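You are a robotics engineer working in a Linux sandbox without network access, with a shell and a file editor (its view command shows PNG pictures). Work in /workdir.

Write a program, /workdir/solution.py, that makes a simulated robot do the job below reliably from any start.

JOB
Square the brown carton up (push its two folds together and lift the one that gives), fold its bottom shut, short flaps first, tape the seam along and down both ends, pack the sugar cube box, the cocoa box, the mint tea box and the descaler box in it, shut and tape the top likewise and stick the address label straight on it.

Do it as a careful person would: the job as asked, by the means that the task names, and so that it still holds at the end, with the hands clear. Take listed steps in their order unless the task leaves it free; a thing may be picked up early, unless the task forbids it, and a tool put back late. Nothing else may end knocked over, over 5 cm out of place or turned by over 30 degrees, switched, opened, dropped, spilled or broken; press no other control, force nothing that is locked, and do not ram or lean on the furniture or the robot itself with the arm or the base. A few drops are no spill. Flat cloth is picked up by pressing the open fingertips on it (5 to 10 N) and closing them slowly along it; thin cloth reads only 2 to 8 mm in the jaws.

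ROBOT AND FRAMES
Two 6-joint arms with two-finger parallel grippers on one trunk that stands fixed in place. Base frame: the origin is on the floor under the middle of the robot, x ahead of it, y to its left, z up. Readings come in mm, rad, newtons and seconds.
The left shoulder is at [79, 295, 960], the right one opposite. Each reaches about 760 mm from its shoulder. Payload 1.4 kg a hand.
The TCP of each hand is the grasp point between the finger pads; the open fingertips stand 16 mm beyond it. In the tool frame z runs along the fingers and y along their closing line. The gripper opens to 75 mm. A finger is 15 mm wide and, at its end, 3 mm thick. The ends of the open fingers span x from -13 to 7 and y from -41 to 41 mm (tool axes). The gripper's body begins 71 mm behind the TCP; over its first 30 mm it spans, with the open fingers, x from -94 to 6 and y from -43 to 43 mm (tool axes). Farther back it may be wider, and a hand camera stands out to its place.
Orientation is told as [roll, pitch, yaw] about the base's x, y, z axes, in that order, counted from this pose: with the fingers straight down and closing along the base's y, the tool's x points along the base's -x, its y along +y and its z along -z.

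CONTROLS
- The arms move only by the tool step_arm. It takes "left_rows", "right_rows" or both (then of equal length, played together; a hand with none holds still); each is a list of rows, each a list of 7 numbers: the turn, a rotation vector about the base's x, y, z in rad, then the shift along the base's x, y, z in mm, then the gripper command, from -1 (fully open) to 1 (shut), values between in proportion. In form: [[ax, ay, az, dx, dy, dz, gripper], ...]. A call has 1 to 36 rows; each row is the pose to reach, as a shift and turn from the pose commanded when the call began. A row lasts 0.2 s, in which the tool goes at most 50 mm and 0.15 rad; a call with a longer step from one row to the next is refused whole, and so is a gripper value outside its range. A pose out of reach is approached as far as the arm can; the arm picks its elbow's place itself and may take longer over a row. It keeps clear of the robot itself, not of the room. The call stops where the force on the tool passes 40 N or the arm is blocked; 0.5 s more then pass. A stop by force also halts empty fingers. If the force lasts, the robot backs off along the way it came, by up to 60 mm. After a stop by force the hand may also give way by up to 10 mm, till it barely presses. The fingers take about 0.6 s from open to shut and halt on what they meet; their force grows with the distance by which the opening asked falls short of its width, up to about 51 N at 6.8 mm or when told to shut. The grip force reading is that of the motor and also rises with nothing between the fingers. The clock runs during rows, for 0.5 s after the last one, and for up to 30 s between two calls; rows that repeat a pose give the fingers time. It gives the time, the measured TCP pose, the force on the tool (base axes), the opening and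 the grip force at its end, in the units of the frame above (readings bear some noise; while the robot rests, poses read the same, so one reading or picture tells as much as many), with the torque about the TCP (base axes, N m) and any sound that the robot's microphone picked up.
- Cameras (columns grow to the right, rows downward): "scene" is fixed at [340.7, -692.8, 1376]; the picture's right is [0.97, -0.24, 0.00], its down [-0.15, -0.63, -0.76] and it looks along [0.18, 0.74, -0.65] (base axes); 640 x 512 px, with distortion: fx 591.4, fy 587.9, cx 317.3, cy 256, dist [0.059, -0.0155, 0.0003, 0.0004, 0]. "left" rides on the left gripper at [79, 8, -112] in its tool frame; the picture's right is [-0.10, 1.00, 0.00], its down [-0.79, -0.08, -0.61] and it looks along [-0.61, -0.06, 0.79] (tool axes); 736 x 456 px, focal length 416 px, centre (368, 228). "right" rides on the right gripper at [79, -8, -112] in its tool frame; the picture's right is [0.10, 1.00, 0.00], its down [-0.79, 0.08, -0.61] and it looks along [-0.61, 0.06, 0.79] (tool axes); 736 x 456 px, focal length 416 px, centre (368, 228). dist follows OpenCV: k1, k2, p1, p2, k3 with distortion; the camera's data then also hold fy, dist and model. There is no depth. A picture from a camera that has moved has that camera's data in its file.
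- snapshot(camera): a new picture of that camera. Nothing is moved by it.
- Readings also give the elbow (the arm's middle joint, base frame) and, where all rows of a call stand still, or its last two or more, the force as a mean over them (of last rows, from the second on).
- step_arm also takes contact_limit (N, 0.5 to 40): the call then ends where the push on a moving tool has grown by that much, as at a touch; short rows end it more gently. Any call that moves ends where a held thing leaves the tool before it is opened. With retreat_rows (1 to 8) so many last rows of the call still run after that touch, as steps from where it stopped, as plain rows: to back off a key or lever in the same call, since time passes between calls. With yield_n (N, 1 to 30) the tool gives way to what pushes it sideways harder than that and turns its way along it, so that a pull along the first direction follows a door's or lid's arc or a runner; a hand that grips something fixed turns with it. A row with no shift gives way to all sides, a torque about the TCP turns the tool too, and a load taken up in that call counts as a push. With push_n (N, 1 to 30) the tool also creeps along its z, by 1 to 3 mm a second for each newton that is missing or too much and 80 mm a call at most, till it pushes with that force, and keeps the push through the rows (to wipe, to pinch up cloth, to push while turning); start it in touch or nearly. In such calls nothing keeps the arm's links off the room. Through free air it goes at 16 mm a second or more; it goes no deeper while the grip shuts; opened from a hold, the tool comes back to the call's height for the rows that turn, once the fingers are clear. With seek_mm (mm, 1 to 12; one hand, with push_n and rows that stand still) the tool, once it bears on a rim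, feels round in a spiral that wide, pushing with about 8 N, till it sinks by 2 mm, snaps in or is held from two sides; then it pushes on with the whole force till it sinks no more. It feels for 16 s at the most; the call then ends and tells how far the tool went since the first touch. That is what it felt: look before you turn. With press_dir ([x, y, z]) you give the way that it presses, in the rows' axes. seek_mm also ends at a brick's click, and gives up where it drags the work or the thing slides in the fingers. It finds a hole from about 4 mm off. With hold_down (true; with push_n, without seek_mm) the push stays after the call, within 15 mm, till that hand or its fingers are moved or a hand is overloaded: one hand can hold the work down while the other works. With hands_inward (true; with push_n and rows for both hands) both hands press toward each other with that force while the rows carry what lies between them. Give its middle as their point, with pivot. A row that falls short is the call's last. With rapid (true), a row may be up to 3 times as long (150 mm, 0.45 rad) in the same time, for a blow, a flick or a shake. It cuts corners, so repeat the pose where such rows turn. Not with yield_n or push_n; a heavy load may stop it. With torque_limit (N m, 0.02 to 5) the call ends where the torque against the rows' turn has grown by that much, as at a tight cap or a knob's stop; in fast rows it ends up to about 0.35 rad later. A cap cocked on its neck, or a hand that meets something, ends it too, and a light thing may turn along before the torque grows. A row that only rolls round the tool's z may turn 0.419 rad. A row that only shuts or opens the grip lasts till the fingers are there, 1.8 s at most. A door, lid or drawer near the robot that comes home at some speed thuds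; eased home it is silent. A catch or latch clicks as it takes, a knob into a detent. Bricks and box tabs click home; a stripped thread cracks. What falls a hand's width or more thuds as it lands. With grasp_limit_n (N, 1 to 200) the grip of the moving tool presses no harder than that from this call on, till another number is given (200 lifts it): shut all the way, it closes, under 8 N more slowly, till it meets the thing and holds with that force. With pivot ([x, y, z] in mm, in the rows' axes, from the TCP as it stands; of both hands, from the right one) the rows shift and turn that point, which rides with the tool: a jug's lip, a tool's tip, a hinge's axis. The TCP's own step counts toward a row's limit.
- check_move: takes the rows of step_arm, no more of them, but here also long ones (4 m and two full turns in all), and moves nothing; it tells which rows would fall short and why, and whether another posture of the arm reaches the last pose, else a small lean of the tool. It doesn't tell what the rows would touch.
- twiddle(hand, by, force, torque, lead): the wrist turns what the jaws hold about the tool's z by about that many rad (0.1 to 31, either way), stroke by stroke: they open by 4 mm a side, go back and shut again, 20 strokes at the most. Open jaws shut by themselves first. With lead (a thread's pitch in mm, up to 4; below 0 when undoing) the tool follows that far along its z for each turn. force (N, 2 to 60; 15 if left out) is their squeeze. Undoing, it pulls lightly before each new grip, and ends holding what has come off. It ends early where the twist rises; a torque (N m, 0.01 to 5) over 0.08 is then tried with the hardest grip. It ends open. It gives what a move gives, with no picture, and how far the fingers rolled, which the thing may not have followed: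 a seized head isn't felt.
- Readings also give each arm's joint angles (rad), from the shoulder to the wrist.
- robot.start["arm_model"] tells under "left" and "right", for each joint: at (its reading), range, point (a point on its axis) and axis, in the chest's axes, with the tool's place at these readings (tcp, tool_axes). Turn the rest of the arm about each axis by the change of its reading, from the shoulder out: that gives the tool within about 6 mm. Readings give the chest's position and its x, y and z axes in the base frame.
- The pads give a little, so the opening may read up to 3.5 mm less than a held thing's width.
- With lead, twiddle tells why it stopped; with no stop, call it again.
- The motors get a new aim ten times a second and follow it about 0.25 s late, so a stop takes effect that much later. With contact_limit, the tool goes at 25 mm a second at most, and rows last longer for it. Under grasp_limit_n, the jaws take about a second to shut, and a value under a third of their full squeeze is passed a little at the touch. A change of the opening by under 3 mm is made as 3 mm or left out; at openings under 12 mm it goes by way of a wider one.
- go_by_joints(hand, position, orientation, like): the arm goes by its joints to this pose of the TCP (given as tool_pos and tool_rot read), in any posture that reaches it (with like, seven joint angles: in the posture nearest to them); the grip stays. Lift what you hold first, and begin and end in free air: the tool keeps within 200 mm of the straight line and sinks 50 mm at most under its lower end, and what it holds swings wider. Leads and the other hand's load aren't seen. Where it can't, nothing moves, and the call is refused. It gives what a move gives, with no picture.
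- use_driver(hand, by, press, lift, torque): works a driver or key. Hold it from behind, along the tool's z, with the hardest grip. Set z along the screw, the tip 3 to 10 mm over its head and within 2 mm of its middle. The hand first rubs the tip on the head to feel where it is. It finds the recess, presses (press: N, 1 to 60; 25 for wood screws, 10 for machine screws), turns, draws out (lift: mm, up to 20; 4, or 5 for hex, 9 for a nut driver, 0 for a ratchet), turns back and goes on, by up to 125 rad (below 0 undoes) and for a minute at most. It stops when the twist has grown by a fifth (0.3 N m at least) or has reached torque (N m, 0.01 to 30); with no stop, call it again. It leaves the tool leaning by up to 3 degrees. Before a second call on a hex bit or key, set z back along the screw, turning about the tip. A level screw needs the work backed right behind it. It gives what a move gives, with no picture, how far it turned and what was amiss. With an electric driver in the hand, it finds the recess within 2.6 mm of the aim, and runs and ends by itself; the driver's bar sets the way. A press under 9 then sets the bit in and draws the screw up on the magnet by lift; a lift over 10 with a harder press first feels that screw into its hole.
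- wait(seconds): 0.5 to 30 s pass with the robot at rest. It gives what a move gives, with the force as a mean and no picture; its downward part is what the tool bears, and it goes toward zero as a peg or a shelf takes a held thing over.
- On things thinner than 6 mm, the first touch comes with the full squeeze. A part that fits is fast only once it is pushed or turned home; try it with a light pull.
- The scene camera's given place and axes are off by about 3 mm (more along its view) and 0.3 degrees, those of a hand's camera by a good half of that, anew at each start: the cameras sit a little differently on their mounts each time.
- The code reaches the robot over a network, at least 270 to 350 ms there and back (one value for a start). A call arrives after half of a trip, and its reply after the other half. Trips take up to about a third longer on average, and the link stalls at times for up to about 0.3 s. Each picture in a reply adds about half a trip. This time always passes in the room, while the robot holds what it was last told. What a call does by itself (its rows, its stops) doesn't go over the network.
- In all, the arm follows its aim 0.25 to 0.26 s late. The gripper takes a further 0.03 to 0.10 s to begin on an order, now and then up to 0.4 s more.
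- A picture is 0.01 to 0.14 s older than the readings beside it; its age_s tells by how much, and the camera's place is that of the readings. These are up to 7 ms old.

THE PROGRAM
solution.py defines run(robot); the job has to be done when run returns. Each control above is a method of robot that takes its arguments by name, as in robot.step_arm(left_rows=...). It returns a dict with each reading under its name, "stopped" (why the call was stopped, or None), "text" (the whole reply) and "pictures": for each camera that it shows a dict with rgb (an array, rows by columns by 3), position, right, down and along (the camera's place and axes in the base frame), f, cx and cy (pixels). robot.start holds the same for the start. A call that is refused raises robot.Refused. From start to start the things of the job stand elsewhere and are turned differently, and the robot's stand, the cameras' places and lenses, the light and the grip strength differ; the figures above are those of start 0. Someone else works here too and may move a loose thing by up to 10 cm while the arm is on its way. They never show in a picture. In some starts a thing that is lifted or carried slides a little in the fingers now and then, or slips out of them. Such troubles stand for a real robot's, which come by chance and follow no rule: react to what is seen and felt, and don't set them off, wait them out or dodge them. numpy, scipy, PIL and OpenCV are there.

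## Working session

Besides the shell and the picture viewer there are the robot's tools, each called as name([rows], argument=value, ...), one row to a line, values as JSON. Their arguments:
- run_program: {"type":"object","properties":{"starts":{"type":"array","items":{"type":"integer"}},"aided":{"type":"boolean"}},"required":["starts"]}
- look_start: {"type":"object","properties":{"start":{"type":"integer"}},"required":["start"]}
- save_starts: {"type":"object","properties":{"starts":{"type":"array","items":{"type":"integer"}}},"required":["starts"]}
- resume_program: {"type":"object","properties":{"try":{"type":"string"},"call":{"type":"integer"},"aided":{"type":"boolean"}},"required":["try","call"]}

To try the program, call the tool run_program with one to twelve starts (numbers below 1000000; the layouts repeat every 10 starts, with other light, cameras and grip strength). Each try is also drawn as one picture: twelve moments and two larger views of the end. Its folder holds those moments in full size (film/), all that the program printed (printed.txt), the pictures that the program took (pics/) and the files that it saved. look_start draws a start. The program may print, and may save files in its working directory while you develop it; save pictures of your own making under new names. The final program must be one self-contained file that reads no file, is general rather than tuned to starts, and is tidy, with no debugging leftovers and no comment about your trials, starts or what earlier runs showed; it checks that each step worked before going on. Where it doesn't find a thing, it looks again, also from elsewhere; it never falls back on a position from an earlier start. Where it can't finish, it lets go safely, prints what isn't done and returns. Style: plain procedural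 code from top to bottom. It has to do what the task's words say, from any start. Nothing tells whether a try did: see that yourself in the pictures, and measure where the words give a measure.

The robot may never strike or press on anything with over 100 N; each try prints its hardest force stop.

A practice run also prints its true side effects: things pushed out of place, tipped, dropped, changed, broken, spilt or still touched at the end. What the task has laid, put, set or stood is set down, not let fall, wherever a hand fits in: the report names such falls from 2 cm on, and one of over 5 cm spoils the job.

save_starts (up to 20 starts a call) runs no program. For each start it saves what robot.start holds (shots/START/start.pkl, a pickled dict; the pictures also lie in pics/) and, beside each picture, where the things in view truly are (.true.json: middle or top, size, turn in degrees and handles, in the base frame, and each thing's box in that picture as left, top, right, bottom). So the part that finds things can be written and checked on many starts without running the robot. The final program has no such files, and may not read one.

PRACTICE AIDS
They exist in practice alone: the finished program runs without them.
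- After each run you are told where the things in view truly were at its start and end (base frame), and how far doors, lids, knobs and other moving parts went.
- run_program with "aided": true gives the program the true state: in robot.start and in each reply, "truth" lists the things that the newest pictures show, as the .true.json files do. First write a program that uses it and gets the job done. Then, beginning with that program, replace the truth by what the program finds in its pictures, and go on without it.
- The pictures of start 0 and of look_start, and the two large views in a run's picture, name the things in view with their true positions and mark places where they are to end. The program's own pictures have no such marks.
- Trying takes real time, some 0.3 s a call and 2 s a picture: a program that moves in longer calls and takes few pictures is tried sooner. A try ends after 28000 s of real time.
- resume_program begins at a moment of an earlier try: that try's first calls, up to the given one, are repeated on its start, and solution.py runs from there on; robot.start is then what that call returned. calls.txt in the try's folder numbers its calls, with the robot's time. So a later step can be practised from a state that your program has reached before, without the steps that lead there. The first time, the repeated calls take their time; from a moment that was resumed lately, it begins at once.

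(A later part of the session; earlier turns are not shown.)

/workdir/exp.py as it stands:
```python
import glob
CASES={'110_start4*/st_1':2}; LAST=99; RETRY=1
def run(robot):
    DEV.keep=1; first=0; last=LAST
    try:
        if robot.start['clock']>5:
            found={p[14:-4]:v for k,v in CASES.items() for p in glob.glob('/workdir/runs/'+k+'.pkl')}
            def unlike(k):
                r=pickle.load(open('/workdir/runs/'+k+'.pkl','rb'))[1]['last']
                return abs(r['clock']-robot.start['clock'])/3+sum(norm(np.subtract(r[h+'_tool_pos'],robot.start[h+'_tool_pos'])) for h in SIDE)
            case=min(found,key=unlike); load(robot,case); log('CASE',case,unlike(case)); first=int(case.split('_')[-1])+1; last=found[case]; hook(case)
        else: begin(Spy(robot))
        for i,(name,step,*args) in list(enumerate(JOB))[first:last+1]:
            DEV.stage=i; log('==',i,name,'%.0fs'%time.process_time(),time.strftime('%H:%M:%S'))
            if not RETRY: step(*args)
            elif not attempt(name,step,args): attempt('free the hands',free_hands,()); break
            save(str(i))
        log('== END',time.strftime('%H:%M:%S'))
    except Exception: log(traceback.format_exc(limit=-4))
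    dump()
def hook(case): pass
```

```bash
cd /workdir; wc -l core.py sight.py steps.py main.py dev.py exp.py; sed -n 1,270p steps.py
```

```text
   306 core.py
   402 sight.py
   601 steps.py
    64 main.py
    60 dev.py
    21 exp.py
  1454 total

#### Choosing places and postures
def best(options,ratings):
    """The first of the options whose ratings all reach 1, or else the one whose worst rating is highest."""
    top,choice=-np.inf,None
    for option in options:
        worst=1.; DEV.k=0
        for rating in ratings(option):
            DEV.k+=1
            if rating<worst: DEV.w=DEV.k
            worst=min(worst,rating)
            if worst<top+0.04: break
        else: top,choice=worst,option; DEV.at=vars(DEV).get('w')
        if top>0.95: break
    log('  best of rated %.2f'%top,'@%s'%DEV.at,ratings.__qualname__)
    return choice
def surroundings(*spared):
    """Points of all the things but the carton."""
    return cloud([part for name in G.things if name not in spared for part in solids(name)],15)
def reachable(h,*poses):
    margin=room(h,*poses); return margin/0.12 if margin>0.02 else margin-9
def fitness(h,w,poses,points):
    """Ratings of how far a hand in these poses is within reach, and how far from the points and the table."""
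    for M in poses:
        yield reachable(h,M); yield min(hand_gaps(M,w,points).min(),hand_height(M,w)+4)/12
def spaced(slabs,points,gap=15): return(slab_gap(points,[s])/gap for s in slabs)
def places(x,y,z,headings):
    """Frames for the carton's middle round a place, the nearest first; the headings of its length are in degrees."""
    grid=product(range(-75,76,15),range(-90,91,15),range(len(headings)))
    for dx,dy,k in sorted(grid,key=lambda at: np.hypot(at[0],at[1])+12*at[2]):
        if x+dx>G.table_front+60: yield pose([x+dx,y+dy,z],Rz(rad(headings[k]-90)))
def ways(stages):
    """Each hand's list of poses, from stages that each give the poses of both."""
    stages=list(stages); return {h:[stage[h] for stage in stages] for h in SIDE}
def expect(*states):
    """Note what may become of the carton in this step."""
    G.outcomes=list(states)
def hold(h,name,grasp,balls):
    """Note that a hand has a thing, with this pose in the thing's frame."""
    G.held[h]=SimpleNamespace(name=name,grasp=grasp,source=G.things.pop(name)); G.load[h]=np.c_[ap(inv(grasp),balls[:,:3]),balls[:,3]]; G.sought=None
def release(h):
    G.held[h]=None; G.load[h]=np.zeros((0,4)); G.weight[h]=(0,None)
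def lay(h,place):
    """Set down on the table what a hand holds."""
    name=G.held[h].name; P=place@G.held[h].grasp
    travel(**{h:shift(P,EZ*45)}); move(12,**{h:shift(P,EZ*20)}); settle(h); move(5,**{h:shift(P,EZ*3)})
    release(h); G.things[name]=place; move(4,hold=2,**{h:P}); grip(h,min(75,width(h)+28),grasp_limit_n=200); move(15,**{h:toward(h,P,EZ*70)})
def review(*states):
    """Get the hands out of the way and see what has become of the carton."""
    before,G.carton=G.carton,states[0]; park(); G.carton=before; see_carton(*states)

#### Squaring the carton up
# From this skew on, a hand can get under the raised fold.
OPENED=rad(13)
def pin_pose(C,y,z): return tip(ap(C,[30,y,z]),facing(azimuth(C[:3,1])-0.3,0.85,-PI/2))
def bend_pose(C,skew,lean,force=0.):
    """The right hand on the raised fold or, once that is upright, on the wall under it."""
    low=np.clip((PI/2-skew)/0.3,0,1); along=np.array([np.cos(skew),0,np.sin(skew)]); normal=np.cross(EY,along)
    place=[105,-15,CARD]+(along*150+[6,0,-20])*low+(along*128+normal*6)*(1-low)
    return press('right',tip(ap(C,place),Rz(azimuth(C[:3,1]))@Rx(0.1)@Ry(-lean)@DOWN),C[:3,:3]@normal*-force)
def square_place():
    """Where the carton can be opened, bent over and picked up, as a frame of its front wall."""
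    points=surroundings()
    def ratings(M):
        C=M@pose([0,0,0],Rz(-PI/2))
        yield from fitness('left',0,[pin_pose(C,*at) for at in((-165,55),(-135,14),(-112,3))],points); yield reachable('left',press('left',pin_pose(C,-112,3),-EZ*9))
        yield from fitness('right',0,[shift(bend_pose(C,rad(31),0.4),C[:3,0]*15)],points)
        for skew in(31,90,138): yield from spaced(panels(carton(C,rad(skew),np.zeros(8))),points)
        for h in SIDE: yield from fitness(h,36,[clamp_pose(h,shift(M,EZ*78),0,GRAB[False],20)],points)
        yield fold_lean('left',points,(C,FOLD_EXIT['left']))[1]
    return best(places(495,-35,TABLE,[90,82,98]),ratings)@pose([0,0,0],Rz(-PI/2))
# The edge of the shut fingertips that meets a fold of the flat carton.
LEADING={h:np.array([-3,-3.3*SIDE[h],16]) for h in SIDE}
# The hands slant, so that only that edge touches.
FOLD_TILT={'left':0.5,'right':0.35}
def fold_pose(h,C,u,z,lean,inward=0.,down=0.):
    """A hand with that edge at (u, z) in the frame of the front wall."""
    M=tip(ap(C,[u,0,z]),C[:3,:3]@Rz(PI/2)@Rx(-SIDE[h]*FOLD_TILT[h])@Ry(-lean)@DOWN,LEADING[h])
    return press(h,M,C[:3,0]*inward*SIDE[h]-EZ*down,LEADING[h])
# Where each hand has that edge on its way to the flat carton's fold, and how hard it pushes there.
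FOLD_WAY={'left':((-113,90,0),(-112,3,0),(-105,3,19)),'right':((263,90,0),(262,2,0),(254,35,0),(255,9,19))}
FOLD_EXIT={'left':((-107,3,12),(-135,60,0)),'right':((115,145,5),(200,150,0))}
def fold_lean(h,points,*parts):
    """How far a hand best leans its fingers at a fold, and how well that will do. Each part is a frame of the front wall with stages in it."""
    def ratings(lean):
        for C,stages in parts:
            for *at,force in stages:
                yield reachable(h,fold_pose(h,C,*at,lean,force))/1.2; yield (hand_gaps(fold_pose(h,C,*at,lean),0,points).min()+2)/12
    lean=best(np.arange(0,0.8,0.05),ratings); return lean,min(ratings(lean))
def fold_leans(C,goal,points):
    """The lean of the left hand, and of the right one at first and at last, each with its rating."""
    yield fold_lean('left',points,(C,FOLD_WAY['left']),(goal,FOLD_EXIT['left']))
    yield fold_lean('right',points,(C,FOLD_WAY['right'])); yield fold_lean('right',points,(goal,FOLD_EXIT['right']))
def take_folds(goal):
    """Set the fingertips against both folds of the flat carton, which is to go to a goal as it opens.

    The left hand rests on the table. The carton only gives where the right one meets the upper of its two layers.
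    Returns a function for the poses of both hands on that way, and the height of the right hand's tip.
    """
    C=G.carton.frame; left,early,late=(lean for lean,_ in fold_leans(C,goal,surroundings()))
    def beside(gap,low,high): return {'left':fold_pose('left',C,-105-gap,low,left),'right':fold_pose('right',C,255+gap,high,early)}
    def found(h): return ap(inv(C)@here(h),LEADING[h])
    travel({'left':0,'right':0},**beside(8,90,90)); confirm_carton(); move(15,**beside(8,15,14)); settle('left','right')
    move(4,hold=1,**beside(7,10*left-15,10*early-10)); low=found('left')[2]; wanted=found('right')[2]+G.rise; high=wanted; log('  table',low,wanted,left,early)
    def both(gone,u,z,inward,down=0.):
        frame=blend(C,goal,gone); weight=2+inward/5*(gone==0)
        return {'left':fold_pose('left',frame,-105,low,left,inward+2*(gone>0),weight),'right':fold_pose('right',frame,u,z,early+(late-early)*gone,inward,down)}
    def right(*stages): move(4,hold=1,right=[both(0,*stage)['right'] for stage in stages])
    move(4,left=[fold_pose('left',C,-112,low,left,0,3),both(0,255,high,1)['left']])
    for _ in range(8):
        # Coming from below each time, the joints' friction acts alike.
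        right((263,high-8,0),(263,high,0)); right((255,high,3)); u,_,z=found('right'); log('  contact',u,z-wanted,found('left')[0])
        if u-found('left')[0]<346: wanted=min(wanted,z-2)
        if abs(z-wanted)<1.2: break
        right((255,high,0),(263,high,0)); high+=wanted-z
    else: raise Trouble('the right hand does not find its fold')
    move(6,hold=1,**both(0,255,high,6)); check_folds(344); return both,high
def check_folds(least):
    """The distance between the fingertips, which tells whether they still have the folds between them."""
    span=norm(ap(here('left'),TIP)-ap(here('right'),TIP)); log('  folds',span); G.rise-=span<least
    require(span>least,'the fingers slipped over the folds'); return span
def leave_folds(goal):
    out=goal[:3,0]*15
    move(15,left=[toward('left',G.aim['left'],d) for d in(EZ*3-out,EZ*100-out*1.6)],right=[toward('right',G.aim['right'],out+EZ*z) for z in(5,90)])
def skid_spot(h,M): return ap(M,[0,SIDE[h]*95,0])*[1,1,0]+EZ*(TABLE+3*CARD)
def skid_pose(h,M,z=0.,force=(0,0,0)): return press(h,tip(skid_spot(h,M)+EZ*z,facing(-0.6*SIDE[h],0.5),NAIL),force,NAIL)
def skid(M,N):
    """Press the fingertips on the flat carton and slide it."""
    down=-EZ*6; pull={h:unit(skid_spot(h,N)-skid_spot(h,M))*3.3 for h in SIDE}
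    travel({'left':30,'right':30},**{h:skid_pose(h,M,50) for h in SIDE}); confirm_carton()
    move(12,**{h:skid_pose(h,M,10) for h in SIDE}); settle('left','right'); move(6,hold=1,**{h:[skid_pose(h,M),skid_pose(h,M,0,down)] for h in SIDE})
    move(8,hold=1,**{h:[skid_pose(h,blend(M,N,t),0,down+pull[h]) for t in np.linspace(0,1,6)] for h in SIDE})
    move(8,**{h:[skid_pose(h,N,0,down),skid_pose(h,N),skid_pose(h,N,50)] for h in SIDE})
def lift_fold(goal,force):
    """Push the two folds together, lift the one that gives, and take the opening carton to the goal."""
    expect(*[carton(frame,rad(31),np.zeros(8)) for frame in(goal,G.carton.frame)]); both,high=take_folds(goal)
    def lifted(lift,force): return both(0,255-lift**2/500,high+lift,force,force*lift/360)
    def opened(skew,force,gone,under):
        at=np.array([107+150*np.cos(rad(skew)),1+150*np.sin(rad(skew))-under]); return both(gone,*at,*force*unit(at+[105,0]))
    move(12,hold=1,**lifted(0,force)); span=check_folds(328); move(5,hold=1,**lifted(42,force)); check_folds(322)
    move(10,**ways([opened(25,10,0,4),opened(35,7,0,5)]))
    if check_folds(315)>span+4:
        move(8,**ways(lifted(*at) for at in((42,6),(0,5),(0,0)))); leave_folds(G.carton.frame); G.rise+=1; log('  FLAT')
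    else:
        for stage in((45,6,.3,6),(55,6,1,7),(70,5,1,10),(84,5,1,14)): move(10,**opened(*stage))
        move(12,**ways(opened(skew,force,1,under) for skew,force,under in((65,2,10),(50,1,8),(38,0,6),(32,0,3)))); leave_folds(goal)
    review(*G.outcomes,G.carton,flat(goal))
def open_folds():
    """Slide the flat carton to where both hands can get at its folds, and open it."""
    goal=square_place(); points=surroundings(); force=19
    def pushable(M):
        C=placed(M).frame; yield from spaced(panels(placed(M)),points,8)
        for h,(lean,rating) in zip(SIDE,fold_leans(C,goal,points)):
            yield rating
            # The arms push hardest across their own length.
            if rating>0: yield 7-6*flex(h,fold_pose(h,C,*FOLD_WAY[h][-1][:2],lean),C[:3,0]*force,LEADING[h])[1]
    for _ in range(3):
        if G.carton.skew>OPENED: return
        G.carton=flat(G.carton.frame); station(places(*ap(goal,[90,0,0])[:2],middle()[2,3],[90,82,98,74]),pushable); lift_fold(goal,force)
    require(G.carton.skew>OPENED,'the carton stays flat')
def overbend():
    """Pin the carton by a flap and hold it bent well past square, so that it springs back to square."""
    if G.carton.skew<OPENED: open_folds()
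    C,skew=G.carton.frame,G.carton.skew
    if skew>rad(83): return
    expect(carton(C,PI/2,np.zeros(8))); skews=np.linspace(skew,rad(142 if skew<rad(60) else 148),10)
    lean=best(np.arange(0.1,0.9,0.05),lambda lean: (reachable('right',bend_pose(C,a,lean)) for a in skews))
    first=shift(bend_pose(C,skew,lean),C[:3,0]*15); pins=[pin_pose(C,*at) for at in((-165,55),(-135,14),(-112,8),(-112,3))]
    travel({'left':0,'right':0},left=pins[0],right=shift(first,EZ*60)); confirm_carton()
    move(12,left=pins[1],right=first); settle('left'); move(6,left=pins[2:]); move(12,hold=2,left=press('left',pins[3],-EZ*9))
    way=[bend_pose(C,a,lean,min(4,(a-skew)*5)) for a in skews]
    move(10,hold=1,right=way[:5]); move(10,hold=2,right=way[5:]); wait(20)
    back=[bend_pose(C,a,lean) for a in np.linspace(skews[-1],rad(70),7)]
    move(12,right=back+[shift(back[-1],C[:3,0]*20+EZ*60)]); move(12,left=pins[2::-1])
    review(*G.outcomes,G.carton); require(abs(G.carton.skew-PI/2)<rad(8) or G.carton.skew>PI/2,'the carton is not square')

#### Moving the carton
def shove_point(h): return np.array([0,SIDE[h]*108,8 if middle()[2,3]>TABLE+65 else 28])
def shove_pose(h,M,posture,force=0.,off=0.):
    normal=M[:3,1]*SIDE[h]; R=facing(azimuth(-normal)+posture[0],posture[1])
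    return press(h,touch(ap(M,shove_point(h))+normal*off,normal,R),-normal*force)
def shove_postures(h,M,N):
    """Heading and tilt with which a hand presses on an end wall of the carton, at M and at N. Its fingertips only grip aslant."""
    points=surroundings(); walls=ap(inv(middle()),cloud(panels(G.carton),10)); walls=walls[norm(walls-shove_point(h),axis=1)>30]
    def ratings(A,posture):
        yield (abs(posture[0])-0.5)/0.2
        yield from fitness(h,0,[shove_pose(h,A,posture,off=off) for off in(25,0)],points); yield reachable(h,shove_pose(h,A,posture,7))
        yield hand_gaps(inv(A)@shove_pose(h,A,posture),0,walls).min()/6
    options=[np.array(posture) for posture in product(np.outer([1,-1],np.arange(0.6,1.3,0.1)).ravel()*SIDE[h],np.arange(0.45,1.2,0.12))]
    def liking(posture): return abs(posture[0])/2-posture[1]-np.sign(posture[0])*SIDE[h]
    last=best(sorted(options,key=liking),lambda posture: ratings(N,posture))
    def on_the_way(first): return(rating for t in(0,0.25,0.5,0.75) for rating in ratings(blend(M,N,t),first*(1-t)+last*t))
    return best(sorted(options,key=liking),on_the_way),last
def shove(M,N):
    """Slide the carton between the two hands."""
    ends={h:shove_postures(h,M,N) for h in SIDE}
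    def both(*stages): return {h:[shove_pose(h,blend(M,N,t),ends[h][0]*(1-t)+ends[h][1]*t,*how) for t,*how in stages] for h in SIDE}
    travel({'left':0,'right':0},**{h:way[0] for h,way in both((0,0,25)).items()}); confirm_carton()
    move(12,**both((0,0,8))); settle('left','right'); move(5,hold=1,**both((0,),(0,7)))
    move(8,hold=1,**both(*[(t,7) for t in np.linspace(0.1,1,10)])); move(8,**both((1,),(1,0,25)))
def drag(M,N):
    """Slide the open carton by its near long flap."""
    def at(A,R,back=0.): return A@pose([-76.6,0,100],R)@pose([0,0,-back])
    points=surroundings(); walls=cloud(np.delete(panels(G.carton),4+upper_flaps(G.carton)[0],0))
    postures=[('left',facing(-PI/2,tilt)) for tilt in(0.8,0.7,0.6,0.9)]+[('right',facing(s*PI/2,tilt)) for tilt in(0.1,0.3,-0.2,0.5,-0.4) for s in(1,-1)]
    def ratings(posture):
        h,R=posture; yield from fitness(h,50,(at(A,R,back) for A in(N,M) for back in(70,0)),points); yield hand_gaps(at(M,R),50,walls).min()/8
    h,R=best(sorted(postures,key=lambda posture: posture[0],reverse=bool(G.tries%2)),ratings); log('  drag',h)
    park(OTHER[h]); travel({h:50},**{h:at(M,R,70)}); confirm_carton()
    move(12,**{h:at(M,R,58)}); settle(h); move(10,**{h:at(M,R)}); settle(h); pinch_card(h)
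    pull=unit(N[:3,3]-M[:3,3]+1e-6)*(3.2-0.65*len(set(BOXES)&set(G.things)))
    move(6,0.04,1,**{h:[press(h,at(blend(M,N,t),R),pull) for t in np.linspace(0.1,1,10)]}); move(6,hold=1,**{h:at(N,R)})
    grip(h,30); move(12,**{h:at(N,R,70)})
def slide(N,slack=1.):
    """Slide the carton to a place."""
    for within in np.array([1,1.3,1.6])*slack:
        M=middle(); N=shift(N,EZ*(M[2,3]-N[2,3]))
        if alike(M,N,12*within,0.09*within): return
        expect(placed(blend(M,N,0.5)),placed(N))
        if G.carton.skew<OPENED: log('  skid',M[:2,3],N[:2,3],np.degrees([azimuth(M[:3,1]),azimuth(N[:3,1])])); skid(M,N)
        elif M[2,3]<TABLE+65 and abs(G.carton.flaps[upper_flaps(G.carton)[0]])<0.25: drag(M,N)
        else: shove(M,N)
        review(placed(N))
    require(alike(middle(),N,25,0.17),'the carton does not slide to its place')
def station(options,ratings):
    """Slide the carton to the best of these places, unless it will do where it is."""
    present=min(ratings(middle()))
    if present>0.7: return
    place=best(options,ratings)
    if min(ratings(place))>present+0.15: slide(place)
    if min(ratings(middle()))<min(0,min(ratings(place))-0.3): slide(place,0.4)
# Where the hands clamp the end walls: to turn the carton on to its flaps, and to lay it down again.
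GRAB={False:(-22,46),True:(-62,15)}
def clamp_pose(h,M,turned,grab,out=0.,force=0.):
    """An open hand flat on an end wall of the carton, which has been turned over by so much."""
    s=SIDE[h]; angle=rad(100); lean=np.arcsin(min(np.sin(rad(24)),0.215/-np.cos(angle+turned)))
    R=M[:3,:3]@Ry(angle-PI)@Rx(-s*(PI/2-lean))@Rz(s*PI/2)@DOWN
    return press(h,tip(ap(M,[grab[0],s*(108+out),grab[1]]),R,NAIL),-M[:3,1]*s*force)
def tumble_way(M,N):
    """The carton's frames and turns as it is lifted at M, turned a quarter away from the robot, and set down at N."""
    way=[]
    for t in np.linspace(0,1,21):
        A=blend(M,N@pose([0,0,0],Ry(PI/2)),t); A[2,3]=TABLE+24+(M[2,3]-TABLE)*np.cos(t*PI/2)+(N[2,3]-TABLE)*np.sin(t*PI/2); way.append((A,t*PI/2))
    return way+[(shift(way[-1][0],-EZ*26),PI/2)]
def tumble(to_lie):
    """Turn the carton over by a quarter between the hands: from lying on to its top flaps, or from there to lying."""
    if lying(G.carton)==to_lie: return
    grab=GRAB[to_lie]; points=surroundings()
    def holdable(M):
        yield from spaced(panels(placed(M)),points,6)
        for h in SIDE: yield from fitness(h,36,[clamp_pose(h,M,0,grab,20),clamp_pose(h,M,0,grab,0,9)],points)
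        yield 1-max(0,abs(azimuth(M[:3,0]))-0.4)*3
    station(places(500,-30,middle()[2,3],[90]),holdable)
    if not to_lie: overbend()
    M=middle()
    def ratings(N):
        end=N@pose([0,0,0],Ry(PI/2)); yield from spaced(panels(placed(end)),points)
        for h in SIDE: yield from fitness(h,36,[clamp_pose(h,end,PI/2,grab,14)],points)
        for h in SIDE: yield from fitness(h,36,(clamp_pose(h,*at,grab,0,9) for at in tumble_way(M,N)[:2:-3]),points)
    way=tumble_way(M,best(places(*((480,-20,828) if to_lie else(435,-20,877)),[90]),ratings)); expect(placed(shift(way[-1][0],EZ*2)))
    def both(way,*how): return {h:[clamp_pose(h,*at,grab,*how) for at in way] for h in SIDE}
    travel({'left':36,'right':36},**{h:clamp_pose(h,M,0,grab,20) for h in SIDE}); confirm_carton()
    move(15,**both([(M,0)],8)); settle('left','right'); move(4,**both([(M,0)])); move(8,hold=2,**both([(M,0)],0,9))
    span=norm(ap(here('left'),NAIL)-ap(here('right'),NAIL)); log('  clamp',span); require(abs(span-216)<22,'the hands do not hold the carton')
    move(10,**both(way[:-1],0,9)); move(4,hold=2,**both(way[-1:],0,9)); move(8,**both(way[-1:])); move(8,**both([way[-1],way[-2]],14))
    review(*G.outcomes,G.carton); require(lying(G.carton)==to_lie,'the carton has not turned over')
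def stand_pose(M,N,t,back=0.):
    """The left hand on the upper long flap of the carton, on its way from lying at M to standing at N."""
    A=blend(M,N@pose([0,0,0],Ry(PI/2)),t); A[2,3]=TABLE+53.7*np.sin(t*PI/2)+78.2*np.cos(t*PI/2)
    return A@pose([-114,-20,76.6],facing(-0.58,PI/2,-PI/2))@pose([0,0,-back])
```

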